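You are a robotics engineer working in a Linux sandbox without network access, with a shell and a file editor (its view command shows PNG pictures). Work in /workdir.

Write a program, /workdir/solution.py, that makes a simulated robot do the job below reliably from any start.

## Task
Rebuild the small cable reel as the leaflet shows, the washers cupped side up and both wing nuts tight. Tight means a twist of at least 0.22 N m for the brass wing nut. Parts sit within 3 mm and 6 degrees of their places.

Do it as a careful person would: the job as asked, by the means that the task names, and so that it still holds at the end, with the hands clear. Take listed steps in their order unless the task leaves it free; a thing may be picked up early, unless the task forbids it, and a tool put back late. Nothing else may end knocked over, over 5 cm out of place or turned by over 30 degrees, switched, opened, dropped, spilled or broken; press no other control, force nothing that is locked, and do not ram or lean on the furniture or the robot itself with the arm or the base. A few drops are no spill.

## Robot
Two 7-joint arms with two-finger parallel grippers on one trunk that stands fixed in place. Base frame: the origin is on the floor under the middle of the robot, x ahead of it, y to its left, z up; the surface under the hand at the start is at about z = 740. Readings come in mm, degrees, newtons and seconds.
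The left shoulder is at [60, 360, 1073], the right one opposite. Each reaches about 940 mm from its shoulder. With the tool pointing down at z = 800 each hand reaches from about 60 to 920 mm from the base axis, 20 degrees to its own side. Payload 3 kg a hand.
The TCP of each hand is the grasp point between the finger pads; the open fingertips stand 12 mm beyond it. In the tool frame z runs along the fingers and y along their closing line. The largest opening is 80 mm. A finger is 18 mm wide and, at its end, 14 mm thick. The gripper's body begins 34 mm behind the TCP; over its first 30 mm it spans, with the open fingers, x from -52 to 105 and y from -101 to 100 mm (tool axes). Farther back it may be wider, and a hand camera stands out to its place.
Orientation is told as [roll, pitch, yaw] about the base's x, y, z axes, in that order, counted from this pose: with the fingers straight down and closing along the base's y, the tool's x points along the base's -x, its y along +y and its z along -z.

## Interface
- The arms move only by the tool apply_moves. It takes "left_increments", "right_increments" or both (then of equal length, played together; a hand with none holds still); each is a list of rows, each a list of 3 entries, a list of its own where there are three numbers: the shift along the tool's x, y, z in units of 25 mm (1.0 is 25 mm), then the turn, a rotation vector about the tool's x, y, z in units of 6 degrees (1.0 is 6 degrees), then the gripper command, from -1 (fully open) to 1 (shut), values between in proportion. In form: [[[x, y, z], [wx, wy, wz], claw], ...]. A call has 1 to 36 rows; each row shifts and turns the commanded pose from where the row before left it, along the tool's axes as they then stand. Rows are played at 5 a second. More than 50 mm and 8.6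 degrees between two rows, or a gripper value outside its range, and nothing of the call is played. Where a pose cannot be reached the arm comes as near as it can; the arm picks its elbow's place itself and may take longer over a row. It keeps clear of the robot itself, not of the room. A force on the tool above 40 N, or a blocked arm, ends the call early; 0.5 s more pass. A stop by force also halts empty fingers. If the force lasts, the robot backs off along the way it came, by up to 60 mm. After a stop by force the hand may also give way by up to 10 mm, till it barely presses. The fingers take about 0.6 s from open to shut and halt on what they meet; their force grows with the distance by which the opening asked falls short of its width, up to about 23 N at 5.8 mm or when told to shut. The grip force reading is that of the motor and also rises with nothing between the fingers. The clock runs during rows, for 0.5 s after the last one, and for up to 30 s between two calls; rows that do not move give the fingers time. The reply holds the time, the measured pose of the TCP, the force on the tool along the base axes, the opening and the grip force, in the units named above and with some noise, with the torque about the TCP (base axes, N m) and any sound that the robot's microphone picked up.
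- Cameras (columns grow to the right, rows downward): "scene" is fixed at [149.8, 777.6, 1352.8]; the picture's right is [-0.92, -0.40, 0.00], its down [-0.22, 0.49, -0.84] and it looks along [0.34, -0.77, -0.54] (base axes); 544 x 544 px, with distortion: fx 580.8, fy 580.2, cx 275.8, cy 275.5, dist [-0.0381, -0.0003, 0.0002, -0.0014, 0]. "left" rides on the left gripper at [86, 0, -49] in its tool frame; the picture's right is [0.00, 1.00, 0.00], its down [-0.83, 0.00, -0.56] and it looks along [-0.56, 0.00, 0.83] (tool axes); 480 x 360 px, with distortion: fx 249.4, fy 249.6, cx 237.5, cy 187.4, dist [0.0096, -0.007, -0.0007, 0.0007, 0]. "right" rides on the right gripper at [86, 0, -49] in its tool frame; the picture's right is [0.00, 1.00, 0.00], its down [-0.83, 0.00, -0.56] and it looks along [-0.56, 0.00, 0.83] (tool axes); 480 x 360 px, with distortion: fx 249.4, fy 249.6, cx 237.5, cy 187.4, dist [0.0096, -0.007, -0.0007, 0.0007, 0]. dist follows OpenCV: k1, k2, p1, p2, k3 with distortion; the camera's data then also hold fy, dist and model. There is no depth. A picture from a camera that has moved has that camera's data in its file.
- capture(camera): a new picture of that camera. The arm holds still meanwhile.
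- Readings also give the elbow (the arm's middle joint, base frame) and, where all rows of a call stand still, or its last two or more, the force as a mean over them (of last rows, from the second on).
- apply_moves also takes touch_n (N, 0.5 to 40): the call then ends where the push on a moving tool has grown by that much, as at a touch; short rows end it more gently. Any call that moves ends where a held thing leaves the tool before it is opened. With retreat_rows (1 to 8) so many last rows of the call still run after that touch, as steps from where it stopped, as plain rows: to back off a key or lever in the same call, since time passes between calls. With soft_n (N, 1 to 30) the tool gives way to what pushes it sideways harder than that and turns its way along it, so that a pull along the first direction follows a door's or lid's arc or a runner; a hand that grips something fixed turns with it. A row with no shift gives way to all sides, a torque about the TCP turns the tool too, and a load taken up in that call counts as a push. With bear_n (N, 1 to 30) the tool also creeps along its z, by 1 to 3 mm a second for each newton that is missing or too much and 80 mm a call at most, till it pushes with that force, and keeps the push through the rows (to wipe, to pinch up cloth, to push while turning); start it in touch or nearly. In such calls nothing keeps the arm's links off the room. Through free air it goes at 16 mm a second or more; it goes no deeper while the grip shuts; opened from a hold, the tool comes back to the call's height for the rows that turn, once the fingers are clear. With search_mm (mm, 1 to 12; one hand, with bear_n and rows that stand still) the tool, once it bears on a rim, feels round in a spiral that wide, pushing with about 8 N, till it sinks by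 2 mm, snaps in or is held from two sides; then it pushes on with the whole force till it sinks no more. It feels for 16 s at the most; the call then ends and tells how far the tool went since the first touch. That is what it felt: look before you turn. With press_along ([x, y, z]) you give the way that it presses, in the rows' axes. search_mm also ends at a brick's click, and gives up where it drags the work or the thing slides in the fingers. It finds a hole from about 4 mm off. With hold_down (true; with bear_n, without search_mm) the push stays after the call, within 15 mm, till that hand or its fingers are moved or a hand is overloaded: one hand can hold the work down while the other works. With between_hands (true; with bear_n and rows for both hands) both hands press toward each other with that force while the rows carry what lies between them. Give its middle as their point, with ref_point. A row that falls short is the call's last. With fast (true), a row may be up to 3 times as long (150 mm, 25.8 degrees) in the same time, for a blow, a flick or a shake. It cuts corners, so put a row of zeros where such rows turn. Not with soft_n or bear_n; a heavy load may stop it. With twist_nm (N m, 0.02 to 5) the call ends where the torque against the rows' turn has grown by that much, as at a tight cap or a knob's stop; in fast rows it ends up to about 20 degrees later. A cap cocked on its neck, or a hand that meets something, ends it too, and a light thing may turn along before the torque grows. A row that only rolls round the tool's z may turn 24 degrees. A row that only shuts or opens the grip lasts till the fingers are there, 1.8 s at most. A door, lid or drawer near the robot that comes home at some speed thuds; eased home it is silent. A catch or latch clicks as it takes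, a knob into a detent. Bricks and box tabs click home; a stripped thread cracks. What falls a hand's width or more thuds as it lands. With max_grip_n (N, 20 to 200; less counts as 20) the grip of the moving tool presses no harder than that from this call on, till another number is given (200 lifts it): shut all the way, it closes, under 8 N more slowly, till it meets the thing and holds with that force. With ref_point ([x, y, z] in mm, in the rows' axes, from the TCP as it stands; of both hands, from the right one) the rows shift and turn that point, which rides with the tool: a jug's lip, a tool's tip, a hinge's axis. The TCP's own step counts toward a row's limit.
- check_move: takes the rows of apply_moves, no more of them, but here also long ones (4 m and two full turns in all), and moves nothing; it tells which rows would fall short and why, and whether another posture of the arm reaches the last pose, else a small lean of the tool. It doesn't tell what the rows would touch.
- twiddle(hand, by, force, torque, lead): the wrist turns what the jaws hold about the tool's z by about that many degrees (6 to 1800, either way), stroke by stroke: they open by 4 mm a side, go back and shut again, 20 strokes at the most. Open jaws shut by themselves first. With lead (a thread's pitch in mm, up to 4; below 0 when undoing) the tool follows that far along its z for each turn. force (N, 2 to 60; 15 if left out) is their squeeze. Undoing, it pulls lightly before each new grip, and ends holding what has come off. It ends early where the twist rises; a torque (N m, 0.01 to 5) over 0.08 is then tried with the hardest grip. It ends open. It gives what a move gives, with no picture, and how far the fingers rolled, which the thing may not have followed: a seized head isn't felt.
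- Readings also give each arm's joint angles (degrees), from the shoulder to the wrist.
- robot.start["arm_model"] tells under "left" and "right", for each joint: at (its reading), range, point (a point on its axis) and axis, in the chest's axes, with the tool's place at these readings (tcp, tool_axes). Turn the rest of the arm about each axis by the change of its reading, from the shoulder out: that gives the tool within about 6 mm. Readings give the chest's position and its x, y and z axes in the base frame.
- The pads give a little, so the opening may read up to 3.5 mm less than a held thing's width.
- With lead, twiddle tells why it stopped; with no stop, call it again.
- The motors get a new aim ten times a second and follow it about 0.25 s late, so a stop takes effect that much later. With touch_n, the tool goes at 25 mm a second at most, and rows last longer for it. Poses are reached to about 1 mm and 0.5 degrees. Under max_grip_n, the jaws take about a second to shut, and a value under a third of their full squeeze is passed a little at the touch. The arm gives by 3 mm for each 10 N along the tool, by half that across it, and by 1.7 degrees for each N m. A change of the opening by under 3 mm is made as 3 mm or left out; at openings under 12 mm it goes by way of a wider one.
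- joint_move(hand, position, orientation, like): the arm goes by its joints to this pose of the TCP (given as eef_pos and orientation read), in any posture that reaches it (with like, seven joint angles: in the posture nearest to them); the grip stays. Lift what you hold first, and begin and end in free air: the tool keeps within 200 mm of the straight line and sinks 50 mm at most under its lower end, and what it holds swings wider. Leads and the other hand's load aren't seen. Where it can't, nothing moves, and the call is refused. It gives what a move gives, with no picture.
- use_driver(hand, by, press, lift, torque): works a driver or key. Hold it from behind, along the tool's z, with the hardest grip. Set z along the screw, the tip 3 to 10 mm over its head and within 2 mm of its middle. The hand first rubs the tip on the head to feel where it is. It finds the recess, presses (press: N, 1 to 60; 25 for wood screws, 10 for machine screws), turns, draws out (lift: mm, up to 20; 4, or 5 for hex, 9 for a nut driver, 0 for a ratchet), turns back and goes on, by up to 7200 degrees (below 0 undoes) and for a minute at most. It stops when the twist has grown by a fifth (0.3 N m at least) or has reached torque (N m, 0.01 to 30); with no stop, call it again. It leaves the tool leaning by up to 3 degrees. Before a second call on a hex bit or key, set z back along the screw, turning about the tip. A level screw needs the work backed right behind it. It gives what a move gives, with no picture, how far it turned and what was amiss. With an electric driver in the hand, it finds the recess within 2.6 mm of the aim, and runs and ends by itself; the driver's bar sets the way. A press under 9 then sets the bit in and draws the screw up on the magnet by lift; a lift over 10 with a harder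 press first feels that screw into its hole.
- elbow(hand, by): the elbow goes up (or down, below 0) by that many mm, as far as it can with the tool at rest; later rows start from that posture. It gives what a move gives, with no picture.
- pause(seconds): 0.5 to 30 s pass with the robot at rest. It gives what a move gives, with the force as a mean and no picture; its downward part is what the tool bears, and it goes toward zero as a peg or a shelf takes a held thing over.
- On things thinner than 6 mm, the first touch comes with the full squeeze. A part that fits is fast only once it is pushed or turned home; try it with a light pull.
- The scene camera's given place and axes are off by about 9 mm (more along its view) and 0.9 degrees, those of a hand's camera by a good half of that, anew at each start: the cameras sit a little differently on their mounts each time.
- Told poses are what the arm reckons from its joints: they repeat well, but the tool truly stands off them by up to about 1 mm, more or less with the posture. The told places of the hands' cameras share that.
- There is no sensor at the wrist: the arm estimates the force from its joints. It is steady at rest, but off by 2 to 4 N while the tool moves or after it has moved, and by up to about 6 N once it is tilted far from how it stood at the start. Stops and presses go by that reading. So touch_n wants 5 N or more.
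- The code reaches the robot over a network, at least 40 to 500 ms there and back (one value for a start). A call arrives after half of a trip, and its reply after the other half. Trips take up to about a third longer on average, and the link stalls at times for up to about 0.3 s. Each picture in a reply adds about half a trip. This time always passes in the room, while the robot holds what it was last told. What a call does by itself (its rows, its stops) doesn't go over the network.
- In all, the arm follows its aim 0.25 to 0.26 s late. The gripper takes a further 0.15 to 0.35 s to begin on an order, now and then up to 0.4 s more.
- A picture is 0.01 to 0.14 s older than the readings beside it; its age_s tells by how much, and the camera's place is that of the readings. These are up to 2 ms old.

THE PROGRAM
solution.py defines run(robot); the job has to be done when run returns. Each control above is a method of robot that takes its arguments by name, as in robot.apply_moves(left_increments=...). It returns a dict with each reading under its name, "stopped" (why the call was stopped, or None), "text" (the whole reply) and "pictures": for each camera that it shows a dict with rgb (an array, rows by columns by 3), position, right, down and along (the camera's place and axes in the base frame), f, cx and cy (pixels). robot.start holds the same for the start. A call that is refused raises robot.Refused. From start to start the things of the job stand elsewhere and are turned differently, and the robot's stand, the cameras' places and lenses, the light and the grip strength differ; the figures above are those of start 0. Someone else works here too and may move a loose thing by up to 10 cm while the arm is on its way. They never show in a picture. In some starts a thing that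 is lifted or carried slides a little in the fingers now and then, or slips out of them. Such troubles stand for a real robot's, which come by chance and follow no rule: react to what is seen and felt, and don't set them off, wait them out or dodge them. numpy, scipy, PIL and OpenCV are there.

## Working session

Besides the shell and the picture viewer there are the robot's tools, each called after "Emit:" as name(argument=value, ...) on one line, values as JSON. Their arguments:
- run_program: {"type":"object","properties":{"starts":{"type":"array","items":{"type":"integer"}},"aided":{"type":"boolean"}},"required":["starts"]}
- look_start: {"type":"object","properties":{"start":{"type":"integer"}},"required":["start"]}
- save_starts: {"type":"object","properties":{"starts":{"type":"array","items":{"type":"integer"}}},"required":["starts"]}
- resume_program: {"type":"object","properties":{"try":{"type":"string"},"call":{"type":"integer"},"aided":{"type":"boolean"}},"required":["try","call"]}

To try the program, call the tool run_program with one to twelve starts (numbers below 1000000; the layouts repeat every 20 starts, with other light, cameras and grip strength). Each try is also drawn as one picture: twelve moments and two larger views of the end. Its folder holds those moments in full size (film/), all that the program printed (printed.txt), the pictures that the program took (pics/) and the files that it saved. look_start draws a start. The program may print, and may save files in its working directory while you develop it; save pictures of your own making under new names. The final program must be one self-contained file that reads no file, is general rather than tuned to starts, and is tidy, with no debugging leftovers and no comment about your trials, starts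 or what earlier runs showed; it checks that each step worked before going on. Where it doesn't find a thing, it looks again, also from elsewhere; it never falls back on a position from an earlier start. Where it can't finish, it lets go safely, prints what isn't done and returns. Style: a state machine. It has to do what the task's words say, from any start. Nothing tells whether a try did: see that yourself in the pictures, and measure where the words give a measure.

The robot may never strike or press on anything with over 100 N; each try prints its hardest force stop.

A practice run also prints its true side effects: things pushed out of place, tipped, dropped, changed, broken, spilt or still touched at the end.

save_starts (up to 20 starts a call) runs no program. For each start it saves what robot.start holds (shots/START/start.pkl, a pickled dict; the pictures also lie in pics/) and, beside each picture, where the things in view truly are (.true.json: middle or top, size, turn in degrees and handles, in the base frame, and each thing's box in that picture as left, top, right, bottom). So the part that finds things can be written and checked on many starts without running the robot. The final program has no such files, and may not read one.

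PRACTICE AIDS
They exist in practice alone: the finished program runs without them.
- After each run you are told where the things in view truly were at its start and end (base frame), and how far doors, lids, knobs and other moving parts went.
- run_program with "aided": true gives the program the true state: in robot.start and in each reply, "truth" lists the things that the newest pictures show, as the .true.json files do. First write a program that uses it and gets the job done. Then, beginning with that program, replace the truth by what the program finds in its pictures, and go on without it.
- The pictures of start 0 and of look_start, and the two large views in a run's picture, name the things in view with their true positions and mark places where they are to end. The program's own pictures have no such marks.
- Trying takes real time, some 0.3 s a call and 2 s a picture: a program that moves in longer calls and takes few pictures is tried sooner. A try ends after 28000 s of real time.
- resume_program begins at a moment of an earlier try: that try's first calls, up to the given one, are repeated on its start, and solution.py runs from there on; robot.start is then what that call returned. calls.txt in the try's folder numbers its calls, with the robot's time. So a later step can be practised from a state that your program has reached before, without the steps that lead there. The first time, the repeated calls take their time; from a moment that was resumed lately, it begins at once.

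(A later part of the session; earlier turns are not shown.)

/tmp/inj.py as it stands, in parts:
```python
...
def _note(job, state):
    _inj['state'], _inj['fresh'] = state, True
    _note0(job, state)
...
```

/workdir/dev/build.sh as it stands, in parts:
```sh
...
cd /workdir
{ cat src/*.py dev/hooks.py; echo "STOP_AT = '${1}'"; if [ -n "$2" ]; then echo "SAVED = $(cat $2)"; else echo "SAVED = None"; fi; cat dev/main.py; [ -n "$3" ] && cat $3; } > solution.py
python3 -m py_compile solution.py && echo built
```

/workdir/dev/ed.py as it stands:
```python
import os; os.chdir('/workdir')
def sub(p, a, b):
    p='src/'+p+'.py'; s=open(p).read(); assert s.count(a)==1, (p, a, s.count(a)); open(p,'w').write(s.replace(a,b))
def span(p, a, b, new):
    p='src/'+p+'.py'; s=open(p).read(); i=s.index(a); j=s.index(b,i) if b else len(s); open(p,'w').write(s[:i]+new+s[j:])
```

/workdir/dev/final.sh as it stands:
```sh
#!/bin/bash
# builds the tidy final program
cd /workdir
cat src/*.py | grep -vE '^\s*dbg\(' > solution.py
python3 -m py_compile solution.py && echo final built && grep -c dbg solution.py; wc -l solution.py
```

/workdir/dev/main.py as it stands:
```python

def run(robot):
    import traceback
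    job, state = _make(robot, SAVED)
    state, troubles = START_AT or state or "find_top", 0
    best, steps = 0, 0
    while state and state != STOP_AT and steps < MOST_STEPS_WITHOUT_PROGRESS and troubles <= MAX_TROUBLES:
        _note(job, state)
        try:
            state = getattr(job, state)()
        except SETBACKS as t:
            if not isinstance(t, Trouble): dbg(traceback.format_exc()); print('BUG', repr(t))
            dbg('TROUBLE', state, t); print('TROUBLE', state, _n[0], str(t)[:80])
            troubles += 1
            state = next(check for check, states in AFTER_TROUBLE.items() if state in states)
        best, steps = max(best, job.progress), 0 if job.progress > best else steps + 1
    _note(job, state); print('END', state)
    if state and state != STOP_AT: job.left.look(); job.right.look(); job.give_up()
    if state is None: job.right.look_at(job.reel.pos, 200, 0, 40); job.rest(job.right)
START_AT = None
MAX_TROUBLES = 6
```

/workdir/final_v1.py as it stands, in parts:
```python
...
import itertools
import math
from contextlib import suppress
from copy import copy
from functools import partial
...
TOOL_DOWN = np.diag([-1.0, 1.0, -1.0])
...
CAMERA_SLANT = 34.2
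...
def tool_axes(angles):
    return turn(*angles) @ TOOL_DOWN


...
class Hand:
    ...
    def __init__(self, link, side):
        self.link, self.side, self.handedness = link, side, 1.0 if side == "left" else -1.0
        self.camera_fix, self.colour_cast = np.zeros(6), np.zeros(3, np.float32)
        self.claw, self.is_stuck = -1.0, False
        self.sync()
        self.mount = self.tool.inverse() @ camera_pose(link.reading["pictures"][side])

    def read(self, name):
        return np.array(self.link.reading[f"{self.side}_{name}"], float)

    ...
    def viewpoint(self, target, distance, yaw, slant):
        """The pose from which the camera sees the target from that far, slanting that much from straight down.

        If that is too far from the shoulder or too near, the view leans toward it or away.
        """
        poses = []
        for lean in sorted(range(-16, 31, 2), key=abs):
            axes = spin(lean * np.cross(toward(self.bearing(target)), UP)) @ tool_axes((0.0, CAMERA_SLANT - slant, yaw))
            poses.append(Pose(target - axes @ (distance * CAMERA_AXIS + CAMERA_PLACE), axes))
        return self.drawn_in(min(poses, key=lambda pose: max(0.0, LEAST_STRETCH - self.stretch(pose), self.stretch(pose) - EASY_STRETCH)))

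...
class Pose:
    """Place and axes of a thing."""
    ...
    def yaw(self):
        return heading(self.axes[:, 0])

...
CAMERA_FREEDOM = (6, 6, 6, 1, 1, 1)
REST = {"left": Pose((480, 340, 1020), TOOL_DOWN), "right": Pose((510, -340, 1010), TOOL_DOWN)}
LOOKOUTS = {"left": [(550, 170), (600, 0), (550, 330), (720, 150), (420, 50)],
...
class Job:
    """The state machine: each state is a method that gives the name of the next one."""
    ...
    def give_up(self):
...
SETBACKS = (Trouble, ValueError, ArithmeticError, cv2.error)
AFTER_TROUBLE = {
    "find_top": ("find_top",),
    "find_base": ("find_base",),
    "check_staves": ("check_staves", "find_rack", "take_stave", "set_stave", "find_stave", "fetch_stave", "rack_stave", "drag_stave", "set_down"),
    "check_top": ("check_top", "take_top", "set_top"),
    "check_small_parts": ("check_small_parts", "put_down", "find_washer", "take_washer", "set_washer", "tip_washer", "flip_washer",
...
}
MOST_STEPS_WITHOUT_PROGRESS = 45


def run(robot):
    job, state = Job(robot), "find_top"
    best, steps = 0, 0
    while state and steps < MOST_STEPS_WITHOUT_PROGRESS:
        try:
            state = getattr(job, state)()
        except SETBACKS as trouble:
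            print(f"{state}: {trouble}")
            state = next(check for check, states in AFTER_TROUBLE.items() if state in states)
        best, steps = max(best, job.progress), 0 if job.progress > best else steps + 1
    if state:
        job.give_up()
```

Emit:
run_program(starts=[111,107,103,110], aided=true)

```text
start 111: the program ran to its end; ended at 1445 s after 831 calls; force stops 0; side effects: none; picture: runs/060_start111/film.png
truly, at the start (base frame, mm): bolted reel flange middle [506.0, 104.0, 803.0], turned 116.0 degrees; reel stave middle [426.0, 449.0, 801.0], turned -2.0 degrees; reel stave middle [424.0, 381.0, 801.0], turned -2.0 degrees; reel stave middle [421.0, 313.0, 801.0], turned -2.0 degrees; reel stave middle [546.0, 444.0, 801.0], turned -2.0 degrees; reel stave middle [543.0, 376.0, 801.0], turned -2.0 degrees; reel stave middle [541.0, 308.0, 801.0], turned -2.0 degrees; loose reel flange middle [547.0, -195.0, 790.0], turned -91.0 degrees; cupped washer middle [392.0, -110.0, 761.0], turned -91.0 degrees; cupped washer middle [391.0, -162.0, 761.0], turned -91.0 degrees; brass wing nut middle [468.0, -285.0, 757.0], turned 73.0 degrees; brass wing nut middle [397.0, -250.0, 757.0], turned -20.0 degrees; stave board middle [483.0, 379.0, 750.0], turned -92.0 degrees; leaflet middle [804.0, 115.0, 873.0], turned -97.0 degrees; flange board middle [502.0, -194.0, 762.0], turned -91.0 degrees
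truly, at the end (base frame, mm): bolted reel flange middle [513.0, 107.0, 803.0], turned 101.0 degrees; reel stave middle [469.0, 69.0, 797.0], turned 41.0 degrees; reel stave middle [502.0, 164.0, 797.0], turned -79.0 degrees; reel stave middle [568.0, 88.0, 797.0], turned 161.0 degrees; reel stave middle [458.0, 126.0, 797.0], turned -19.0 degrees; reel stave middle [557.0, 145.0, 797.0], turned -139.0 degrees; reel stave middle [524.0, 50.0, 797.0], turned -79.0 degrees; loose reel flange middle [513.0, 107.0, 843.0], turned -79.0 degrees; cupped washer middle [507.0, 140.0, 851.0], turned -126.0 degrees; cupped washer middle [519.0, 74.0, 851.0], turned -121.0 degrees; brass wing nut middle [520.0, 73.0, 861.0], turned -14.0 degrees; brass wing nut middle [507.0, 140.0, 861.0], turned -76.0 degrees; stave board middle [483.0, 379.0, 750.0], turned -92.0 degrees; flange board middle [505.0, -194.0, 762.0], turned -91.0 degrees; leaflet middle [804.0, 115.0, 873.0], turned -97.0 degrees
The reel is rebuilt and both wing nuts are tight.
END None

start 107: the program ran to its end; ended at 1313 s after 813 calls; force stops 0; side effects: none; picture: runs/060_start107/film.png
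truly, at the start (base frame, mm): bolted reel flange middle [465.0, 36.0, 803.0], turned -150.0 degrees; reel stave middle [397.0, 408.0, 801.0], turned -11.0 degrees; reel stave middle [384.0, 341.0, 801.0], turned -11.0 degrees; reel stave middle [372.0, 274.0, 801.0], turned -11.0 degrees; reel stave middle [515.0, 385.0, 801.0], turned -11.0 degrees; reel stave middle [502.0, 319.0, 801.0], turned -11.0 degrees; reel stave middle [490.0, 252.0, 801.0], turned -11.0 degrees; loose reel flange middle [511.0, -265.0, 790.0], turned -91.0 degrees; cupped washer middle [355.0, -181.0, 761.0], turned -91.0 degrees; cupped washer middle [354.0, -233.0, 761.0], turned -91.0 degrees; brass wing nut middle [365.0, -324.0, 757.0], turned -45.0 degrees; brass wing nut middle [418.0, -353.0, 757.0], turned -20.0 degrees; stave board middle [443.0, 330.0, 750.0], turned -101.0 degrees; flange board middle [466.0, -264.0, 762.0], turned -91.0 degrees; leaflet middle [744.0, 85.0, 873.0], turned -91.0 degrees
truly, at the end (base frame, mm): bolted reel flange middle [473.0, 36.0, 803.0], turned -164.0 degrees; reel stave middle [515.0, -4.0, 797.0], turned -44.0 degrees; reel stave middle [417.0, 20.0, 797.0], turned 16.0 degrees; reel stave middle [487.0, 93.0, 797.0], turned -104.0 degrees; reel stave middle [459.0, -20.0, 797.0], turned -104.0 degrees; reel stave middle [431.0, 77.0, 797.0], turned -44.0 degrees; reel stave middle [528.0, 52.0, 797.0], turned -164.0 degrees; loose reel flange middle [473.0, 37.0, 843.0], turned -164.0 degrees; cupped washer middle [440.0, 27.0, 851.0], turned -118.0 degrees; cupped washer middle [506.0, 46.0, 851.0], turned -114.0 degrees; brass wing nut middle [440.0, 27.0, 861.0], turned -34.0 degrees; brass wing nut middle [506.0, 45.0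, 861.0], turned -76.0 degrees; flange board middle [466.0, -264.0, 762.0], turned -91.0 degrees; stave board middle [443.0, 330.0, 750.0], turned -101.0 degrees; leaflet middle [744.0, 85.0, 873.0], turned -91.0 degrees
TROUBLE set_stave 108 the left hand did not get through: stopped in row 8 (left hand): the held thing 
TROUBLE fetch_stave 133 the left hand did not get through: stopped in row 5 (left hand): the held thing 
The reel is rebuilt and both wing nuts are tight.
END None

start 103: the program ran to its end; ended at 1128 s after 737 calls; force stops 0; side effects: none; picture: runs/060_start103/film.png
truly, at the start (base frame, mm): bolted reel flange middle [615.0, 16.0, 803.0], turned -177.0 degrees; reel stave middle [580.0, 351.0, 801.0], turned 13.0 degrees; reel stave middle [596.0, 285.0, 801.0], turned 13.0 degrees; reel stave middle [612.0, 219.0, 801.0], turned 13.0 degrees; reel stave middle [697.0, 379.0, 801.0], turned 13.0 degrees; reel stave middle [713.0, 313.0, 801.0], turned 13.0 degrees; reel stave middle [729.0, 247.0, 801.0], turned 13.0 degrees; loose reel flange middle [679.0, -261.0, 790.0], turned -90.0 degrees; cupped washer middle [522.0, -180.0, 761.0], turned -90.0 degrees; cupped washer middle [522.0, -232.0, 761.0], turned -90.0 degrees; brass wing nut middle [522.0, -288.0, 762.0], turned 0.0 degrees; brass wing nut middle [651.0, -377.0, 748.0], turned 158.0 degrees; stave board middle [655.0, 299.0, 750.0], turned -77.0 degrees; flange board middle [634.0, -262.0, 762.0], turned -90.0 degrees
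truly, at the end (base frame, mm): bolted reel flange middle [615.0, 20.0, 803.0], turned 175.0 degrees; reel stave middle [582.0, -27.0, 797.0], turned -125.0 degrees; reel stave middle [590.0, 73.0, 797.0], turned -65.0 degrees; reel stave middle [673.0, 16.0, 797.0], turned 175.0 degrees; reel stave middle [640.0, -32.0, 797.0], turned -65.0 degrees; reel stave middle [558.0, 25.0, 797.0], turned -5.0 degrees; reel stave middle [648.0, 68.0, 797.0], turned -125.0 degrees; loose reel flange middle [615.0, 21.0, 843.0], turned 175.0 degrees; cupped washer middle [582.0, 23.0, 851.0], turned -114.0 degrees; cupped washer middle [649.0, 18.0, 851.0], turned -109.0 degrees; brass wing nut middle [581.0, 23.0, 861.0], turned -40.0 degrees; brass wing nut middle [649.0, 18.0, 861.0], turned -75.0 degrees; flange board middle [635.0, -260.0, 762.0], turned -89.0 degrees; stave board middle [655.0, 299.0, 750.0], turned -77.0 degrees
The reel is rebuilt and both wing nuts are tight.
END None

start 110: the program ran to its end; ended at 1401 s after 849 calls; force stops 0; side effects: none; picture: runs/060_start110/film.png
truly, at the start (base frame, mm): bolted reel flange middle [745.0, 25.0, 803.0], turned -67.0 degrees; reel stave middle [660.0, 376.0, 801.0], turned 14.0 degrees; reel stave middle [676.0, 310.0, 801.0], turned 14.0 degrees; reel stave middle [692.0, 244.0, 801.0], turned 14.0 degrees; reel stave middle [776.0, 404.0, 801.0], turned 14.0 degrees; reel stave middle [792.0, 338.0, 801.0], turned 14.0 degrees; reel stave middle [808.0, 272.0, 801.0], turned 14.0 degrees; loose reel flange middle [777.0, -260.0, 790.0], turned -90.0 degrees; cupped washer middle [620.0, -178.0, 761.0], turned -90.0 degrees; cupped washer middle [620.0, -230.0,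 761.0], turned -90.0 degrees; brass wing nut middle [711.0, -376.0, 748.0], turned -149.0 degrees; brass wing nut middle [654.0, -353.0, 757.0], turned 107.0 degrees; flange board middle [732.0, -260.0, 762.0], turned -90.0 degrees; stave board middle [734.0, 324.0, 750.0], turned -76.0 degrees
truly, at the end (base frame, mm): bolted reel flange middle [708.0, 16.0, 803.0], turned -72.0 degrees; reel stave middle [651.0, 29.0, 797.0], turned -12.0 degrees; reel stave middle [747.0, 59.0, 797.0], turned -132.0 degrees; reel stave middle [725.0, -39.0, 797.0], turned -73.0 degrees; reel stave middle [669.0, -26.0, 797.0], turned 48.0 degrees; reel stave middle [690.0, 72.0, 797.0], turned -72.0 degrees; reel stave middle [764.0, 4.0, 797.0], turned -13.0 degrees; loose reel flange middle [707.0, 16.0, 843.0], turned -72.0 degrees; cupped washer middle [697.0, 48.0, 851.0], turned -112.0 degrees; cupped washer middle [718.0, -16.0, 851.0], turned -108.0 degrees; brass wing nut middle [718.0, -16.0, 861.0], turned -39.0 degrees; brass wing nut middle [698.0, 49.0, 861.0], turned -80.0 degrees; flange board middle [732.0, -260.0, 762.0], turned -90.0 degrees; stave board middle [734.0, 324.0, 750.0], turned -76.0 degrees
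The reel is rebuilt and both wing nuts are tight.
END None
```

```bash
cd /workdir; sed -n 766,792p runs/059_start111/calls.txt | tr '\n' ';'; cat > solution.py <<'EOF'
def run(robot):
    print(robot.start["text"][:2500])
EOF
```

```text
766 1343.6 s capture;767 1345.1 s apply_moves;768 1345.4 s capture;769 1347.0 s apply_moves;770 1347.3 s capture;771 1348.9 s apply_moves;772 1350.2 s apply_moves;773 1351.6 s apply_moves;774 1353.0 s apply_moves;775 1354.6 s apply_moves;776 1357.4 s apply_moves;777 1358.8 s apply_moves;778 1360.2 s apply_moves;779 1361.3 s apply_moves;780 1362.5 s apply_moves;781 1364.5 s joint_move;782 1368.0 s apply_moves;783 1368.3 s capture;784 1371.2 s apply_moves;785 1372.5 s apply_moves;786 1373.8 s apply_moves;787 1374.9 s apply_moves;788 1376.1 s apply_moves;789 1377.7 s joint_move;790 1380.3 s apply_moves;791 1380.7 s capture;792 1383.5 s apply_moves;
```

Emit:
resume_program(try="059_start111", call=784, aided=true)

```text
start 111: the program ran to its end; ended at 1371 s after 0 calls; force stops 0; side effects: none; picture: runs/061_start111/film.png
truly, at the start (base frame, mm): bolted reel flange middle [506.0, 104.0, 803.0], turned 116.0 degrees; reel stave middle [426.0, 449.0, 801.0], turned -2.0 degrees; reel stave middle [424.0, 381.0, 801.0], turned -2.0 degrees; reel stave middle [421.0, 313.0, 801.0], turned -2.0 degrees; reel stave middle [546.0, 444.0, 801.0], turned -2.0 degrees; reel stave middle [543.0, 376.0, 801.0], turned -2.0 degrees; reel stave middle [541.0, 308.0, 801.0], turned -2.0 degrees; loose reel flange middle [547.0, -195.0, 790.0], turned -91.0 degrees; cupped washer middle [392.0, -110.0, 761.0], turned -91.0 degrees; cupped washer middle [391.0, -162.0, 761.0], turned -91.0 degrees; brass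 wing nut middle [468.0, -285.0, 757.0], turned 73.0 degrees; brass wing nut middle [397.0, -250.0, 757.0], turned -20.0 degrees; stave board middle [483.0, 379.0, 750.0], turned -92.0 degrees; leaflet middle [804.0, 115.0, 873.0], turned -97.0 degrees; flange board middle [502.0, -194.0, 762.0], turned -91.0 degrees
truly, at the end (base frame, mm): bolted reel flange middle [503.0, 128.0, 803.0], turned 97.0 degrees; reel stave middle [457.0, 94.0, 797.0], turned 38.0 degrees; reel stave middle [496.0, 186.0, 797.0], turned -83.0 degrees; reel stave middle [556.0, 106.0, 797.0], turned 157.0 degrees; reel stave middle [449.0, 151.0, 797.0], turned -23.0 degrees; reel stave middle [549.0, 164.0, 797.0], turned -143.0 degrees; reel stave middle [510.0, 71.0, 797.0], turned -83.0 degrees; loose reel flange middle [503.0, 129.0, 843.0], turned -83.0 degrees; cupped washer middle [498.0, 163.0, 851.0], turned -130.0 degrees; cupped washer middle [507.0, 95.0, 851.0], turned -124.0 degrees; brass wing nut middle [507.0, 95.0, 861.0], turned -15.0 degrees; brass wing nut middle [499.0, 162.0, 861.0], turned -91.0 degrees; stave board middle [483.0, 379.0, 750.0], turned -92.0 degrees; leaflet middle [804.0, 115.0, 873.0], turned -97.0 degrees; flange board middle [501.0, -193.0, 762.0], turned -92.0 degrees
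clock: 1371.2
left_eef_pos: [481.3, 341.2, 1018.7]
left_orientation: [-0.3, 0.6, 0.2]
left_ft_force: [1.7, 3.3, -0.7]
left_torque: [-0.01, 0.17, 0.24]
left_finger_gap: 79.6
left_grasp_force: 0.1
left_joint angles: [-16.6, -18.6, 18.7, 145.7, 7.8, 52.8, -3.4]
left_elbow: [41.9, 327.1, 1397.2]
right_eef_pos: [484.5, 132.6, 1046.5]
right_orientation: [-0.3, 22.4, 160.1]
right_ft_force: [-1.7, -4.9, 0.3]
right_torque: [0.26, -0.1, 0.04]
right_finger_gap: 52.8
right_grasp_force: 0.0
right_joint angles: [52.1, 15.8, 2.2, 103.8, -26.7, 56.6, -91.9]
right_elbow: [159.0, -228.0, 1355.1]
right hand out of reach, approached as far as the arm can: row 7 (row 7: the arm would meet the other arm; short by 3.0 mm and 8.0 degrees)
right joints allow a turn about the tool's z of: [220.0, -120.0]
chest position: [0.0, -0.0, 1073.0]
chest axes: [[1.0, 0.0, 0.0], [0.0, 1.0, 0.0], [0.0, 0.0, 1.0]]
```

```bash
cd /workdir; cp final_v1.py solution.py; grep -l "met something over" runs/0[456]*/log.txt; for f in $(grep -l "met something over" runs/04[4-9]*/log.txt runs/0[56]*/log.txt); do echo == $f; grep -B12 "met something over" $f | grep -vE "capture|NEW" | cut -c1-210; done | head -90
```

```text
runs/042_start16/log.txt
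runs/044_start16/log.txt
== runs/044_start16/log.txt
   #480 t823.9 apply r n14 p[354.7,-437.6,828.4] o[6.2,4.0,73.8] F[-1.2,-1.9,1.5] T[0.12,-0.21,0.02] g52.4/0.1 j[-20,-4,5,169,-10,22,-79] e[120,-374,1394] 
  nut found [ 346.49 -443.64  756.62] 87.88 157.16 -0.33 0.025242718
  nut grip 96.09 [ 363.26 -442.79  769.01] 0.0 10.04 4.0 lay_nut
   #482 t827.2 apply r n10 p[361.5,-441.0,798.1] o[0.3,0.0,28.9] F[-1.3,-1.5,1.6] T[0.02,-0.28,0.11] g19.4/0.0 j[-21,5,5,170,-2,5,-42] e[164,-392,1381] 
  nut seen [ 0.36  0.51 -0.6 ] 0.027194286
   #484 t828.7 apply r n3 p[363.9,-442.1,789.4] o[0.3,0.0,28.9] F[0.4,0.6,3.2] T[-0.32,0.09,0.12] g19.4/0.0 j[-20,8,4,169,-4,4,-41] e[178,-397,1375] 
   #485 t830.7 apply r n11 p[363.4,-442.4,779.4] o[-0.2,0.1,28.9] F[-2.8,-1.1,0.1] T[-0.01,-0.25,-0.15] g19.4/0.1 j[-16,10,0,169,-6,1,-39] e[192,-400,1369] {'touch_n': 5.0}
      >> stopped in row 7 (right hand): the force on the tool changed by as much as was asked; the commanded pose now lies on the row's line, as far along as the tool got
  down [-0.39 -0.06 10.39]
TROUBLE take_nut the fingers met something over the wing nut
```

```bash
cd /workdir; for s in 107 110 111 103; do echo == $s; grep -E "nut grip|  down|  gap|nut seen|STATE (take|stand|lay|set)_nut" runs/060_start$s/log.txt | cut -c1-130; done
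```

```text
== 107
  down [ 0.31 -0.15  0.37]
  down [-0.85  0.06 -0.57]
STATE take_nut after call 254
  nut grip 56.44 [ 416.18 -350.46  761.21] 0.0 16.49 7.0 lay_nut
  nut seen [ 0.21 -0.54 -0.83] 0.023325045
  down [0.12 0.1  2.49]
  gap 14.8
STATE lay_nut after call 265
  down [-0.52  0.75 -1.46]
STATE take_nut after call 273
  nut grip -25.58 [ 480.84 -277.41  793.27] 35.34 38.6 10.0 stand_nut
  nut seen [ 0.72  1.96 -3.19] 0.40501857
  down [ 0.46  0.11 -0.27]
  gap 37.8
STATE stand_nut after call 283
  down [-0.17  0.4   1.92]
STATE take_nut after call 292
  nut grip -34.73 [ 501.03 -248.41  802.35] 0.99 38.6 10.0 set_nut
  nut seen [-0.11  0.65 -0.97] 0.0348434
  down [ 0.12 -0.15 -0.45]
  gap 37.8
STATE set_nut after call 302
STATE take_nut after call 519
  nut grip 106.06 [ 369.06 -337.61  769.34] 0.0 10.0 2.5 lay_nut
  nut seen [ 0.13  0.17 -0.48] 0.031670153
  down [ 1.55 -0.72  0.16]
  gap 9.8
STATE lay_nut after call 530
  down [-0.35 -0.44 -1.39]
STATE take_nut after call 538
  nut grip -24.68 [ 501.15 -233.17  796.68] 27.77 38.6 6.0 stand_nut
  nut seen [ 0.09  0.35 -0.66] 0.034257464
  down [-1.27 -0.16  2.12]
  gap 37.8
STATE stand_nut after call 549
  down [-0.05  0.   -2.43]
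STATE take_nut after call 557
  nut grip -34.69 [ 500.77 -247.42  802.49] 1.01 38.6 10.0 set_nut
  nut seen [ 0.    0.85 -0.79] 0.037284534
  down [0.27 0.02 0.01]
  gap 37.7
STATE set_nut after call 567
== 110
STATE take_nut after call 213
  nut grip 98.69 [ 720.61 -363.15  761.36] 0.0 10.17 3.5 lay_nut
  nut seen [ 0.37  0.46 -0.58] 0.07064427
  down [0.93 0.73 1.04]
  gap 9.6
STATE lay_nut after call 224
  down [-0.11  0.49 -0.38]
STATE take_nut after call 233
  nut grip -30.48 [ 799.83 -284.52  795.92] 35.54 38.6 6.5 stand_nut
  nut seen [ 0.83  1.25 -1.12] 0.18604916
  down [-0.23 -0.57  2.38]
  gap 37.8
STATE stand_nut after call 244
  down [-0.12 -0.12 -1.36]
STATE take_nut after call 252
  nut grip -34.67 [ 768.68 -245.25  802.84] 0.73 38.6 10.0 set_nut
  nut seen [ 0.07  0.61 -1.34] 0.03219265
  down [ 0.28 -0.54  0.76]
  gap 37.7
STATE set_nut after call 262
STATE take_nut after call 505
  nut grip 56.79 [ 651.26 -351.54  761.2 ] 0.0 16.48 7.0 lay_nut
  nut seen [-0.08  0.2  -0.62] 0.022616237
  down [-0.58  0.31  0.7 ]
  gap 14.8
STATE lay_nut after call 515
  down [-0.55  0.12 -0.99]
STATE take_nut after call 523
  nut grip -12.39 [ 801.43 -284.41  792.7 ] 35.29 38.6 10.0 stand_nut
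  nut seen [ 0.12  1.93 -1.43] 0.32955667
  down [-0.13 -0.99  0.5 ]
  gap 37.7
STATE stand_nut after call 533
  down [-0.04 -0.17 -0.09]
STATE take_nut after call 542
  nut grip -34.47 [ 766.85 -246.09  802.52] 1.02 38.6 10.0 set_nut
  nut seen [-0.08  0.6  -1.06] 0.03281449
  down [0.42 0.05 1.28]
  gap 37.7
STATE set_nut after call 552
== 111
STATE take_nut after call 183
  nut grip 54.75 [ 467.46 -282.1   761.46] 0.0 16.5 6.5 lay_nut
  nut seen [ 0.46  0.73 -0.35] 0.02571864
  down [ 0.28 -0.12  0.14]
  gap 15.6
STATE lay_nut after call 193
  down [ 0.58 -0.38 -1.48]
STATE take_nut after call 201
  nut grip -30.77 [ 577.63 -208.67  792.03] 34.75 38.6 10.0 stand_nut
  nut seen [-0.32  1.84 -1.16] 0.30539557
  down [ 0.37 -0.13 -0.53]
  gap 38.1
STATE stand_nut after call 211
  down [-0.27 -0.12 -0.87]
STATE take_nut after call 219
  nut grip -34.67 [ 536.76 -180.62  802.16] 0.93 38.6 10.0 set_nut
  nut seen [-0.08  0.37 -1.28] 0.054338347
  down [0.51 0.25 0.54]
  gap 37.8
STATE set_nut after call 229
STATE take_nut after call 484
  nut grip 103.99 [ 406.67 -260.83  769.  ] 0.0 9.91 3.0 lay_nut
  nut seen [ 0.4   0.16 -0.44] 0.039784186
  down [-0.25 -1.57  0.1 ]
  gap 9.9
STATE lay_nut after call 495
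  down [-0.04  0.6  -1.43]
STATE take_nut after call 503
  nut grip -28.89 [ 525.46 -168.33  792.56] 30.69 38.6 10.0 stand_nut
  nut seen [ 0.83  0.34 -0.29] 0.0819456
  down [-0.53  0.58 -0.36]
  gap 38.1
STATE stand_nut after call 514
  down [-0.66  0.26 -1.19]
STATE take_nut after call 522
  nut grip -34.78 [ 535.45 -179.96  802.07] 0.67 38.6 10.0 set_nut
  nut seen [-0.18  0.55 -1.16] 0.058083832
  down [-0.12  0.38 -0.17]
  gap 37.8
STATE set_nut after call 532
== 103
STATE take_nut after call 183
  nut grip 103.45 [ 639.42 -364.4   761.42] 0.0 10.03 3.0 lay_nut
  nut seen [-0.04 -0.32  0.02] 0.045825187
  down [-0.37  0.31 -0.52]
  gap 9.3
STATE lay_nut after call 193
  down [-0.08 -0.2  -0.9 ]
STATE take_nut after call 201
  nut grip -30.43 [ 648.96 -247.17  794.63] 34.79 38.6 7.5 stand_nut
  nut seen [ 1.04  1.08 -1.9 ] 0.30053267
  down [-0.36 -0.33  1.07]
  gap 37.8
STATE stand_nut after call 212
  down [ 0.46  0.22 -1.45]
STATE take_nut after call 220
  nut grip -34.75 [ 671.38 -244.5   801.66] 0.54 38.6 10.0 set_nut
  nut seen [-0.36  0.74 -1.05] 0.04636675
  down [ 0.38 -0.68  0.64]
  gap 37.6
STATE set_nut after call 230
STATE take_nut after call 482
  nut grip -35.26 [ 522.71 -286.48  768.75] 0.46 38.6 10.0 set_nut
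  nut seen [ 0.14  1.01 -0.7 ] 0.050797593
  down [ 0.22 -0.03  1.05]
  gap 37.6
STATE set_nut after call 492
```

```bash
cd /workdir; python3 - <<'EOF'
exec(open('dev/ed.py').read())
sub('d_job', '"left": Pose((480, 340, 1020), TOOL_DOWN)', '"left": Pose((580, 490, 1030), TOOL_DOWN)')
sub('a_motion', "self.claw, self.is_stuck = -1.0, False", "self.claw, self.is_stuck, self.swerve = -1.0, False, 0.0")
sub('a_motion', "If that is too far from the shoulder or too near, the view leans toward it or away.\n", "If that is too far from the shoulder or too near, the view leans toward it or away. The hand's swerve is added to the yaw.\n")
sub('a_motion', "tool_axes((0.0, CAMERA_SLANT - slant, yaw))", "tool_axes((0.0, CAMERA_SLANT - slant, yaw + self.swerve))")
sub('a_motion', "import math\nfrom contextlib", "import math\nfrom collections import Counter\nfrom contextlib")
span('i_run', "MOST_STEPS_WITHOUT_PROGRESS = 45", None, '''MOST_STEPS_WITHOUT_PROGRESS = 45
# A state that fails time after time takes its looks from other sides.
SWERVES = (0.0, 0.0, -25.0, 25.0, -50.0, 50.0)


def run(robot):
    job, state = Job(robot), "find_top"
    best, steps, failures = 0, 0, Counter()
    while state and steps < MOST_STEPS_WITHOUT_PROGRESS:
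        job.left.swerve = job.right.swerve = SWERVES[failures[state] % len(SWERVES)]
        try:
            following = getattr(job, state)()
            failures[state] = 0
        except SETBACKS as trouble:
            print(f"{state}: {trouble}")
            following = next(check for check, states in AFTER_TROUBLE.items() if state in states)
            failures[state] += 1
        state, best, steps = following, max(best, job.progress), 0 if job.progress > best else steps + 1
    if state:
        job.give_up()
''')
s=open('dev/main.py').read()
s=s.replace("best, steps = 0, 0\n","best, steps, failures = 0, 0, Counter()\n").replace("        _note(job, state)\n        try:\n            state = getattr(job, state)()\n","        _note(job, state)\n        job.left.swerve = job.right.swerve = SWERVES[failures[state] % len(SWERVES)]\n        try:\n            following = getattr(job, state)(); failures[state] = 0; state = following\n").replace("troubles += 1\n","troubles += 1; failures[state] += 1\n")
open('dev/main.py','w').write(s)
EOF
dev/final.sh; python3 dev/unused.py; cp solution.py final_v2.py; diff final_v1.py final_v2.py
```

```text
final built
0
2454 solution.py
undefined set()
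def run
arg outline eye
arg outline eye
arg outline eye
self-attrs never set set()
longest 172
3a4
> from collections import Counter
120c121
<         self.claw, self.is_stuck = -1.0, False
---
>         self.claw, self.is_stuck, self.swerve = -1.0, False, 0.0
352c353
<         If that is too far from the shoulder or too near, the view leans toward it or away.
---
>         If that is too far from the shoulder or too near, the view leans toward it or away. The hand's swerve is added to the yaw.
356c357
<             axes = spin(lean * np.cross(toward(self.bearing(target)), UP)) @ tool_axes((0.0, CAMERA_SLANT - slant, yaw))
---
>             axes = spin(lean * np.cross(toward(self.bearing(target)), UP)) @ tool_axes((0.0, CAMERA_SLANT - slant, yaw + self.swerve))
1301c1302
< REST = {"left": Pose((480, 340, 1020), TOOL_DOWN), "right": Pose((510, -340, 1010), TOOL_DOWN)}
---
> REST = {"left": Pose((580, 490, 1030), TOOL_DOWN), "right": Pose((510, -340, 1010), TOOL_DOWN)}
2434a2436,2437
> # A state that fails time after time takes its looks from other sides.
> SWERVES = (0.0, 0.0, -25.0, 25.0, -50.0, 50.0)
2439c2442
<     best, steps = 0, 0
---
>     best, steps, failures = 0, 0, Counter()
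2440a2444
>         job.left.swerve = job.right.swerve = SWERVES[failures[state] % len(SWERVES)]
2442c2446,2447
<             state = getattr(job, state)()
---
>             following = getattr(job, state)()
>             failures[state] = 0
2445,2446c2450,2452
<             state = next(check for check, states in AFTER_TROUBLE.items() if state in states)
<         best, steps = max(best, job.progress), 0 if job.progress > best else steps + 1
---
>             following = next(check for check, states in AFTER_TROUBLE.items() if state in states)
>             failures[state] += 1
>         state, best, steps = following, max(best, job.progress), 0 if job.progress > best else steps + 1
```

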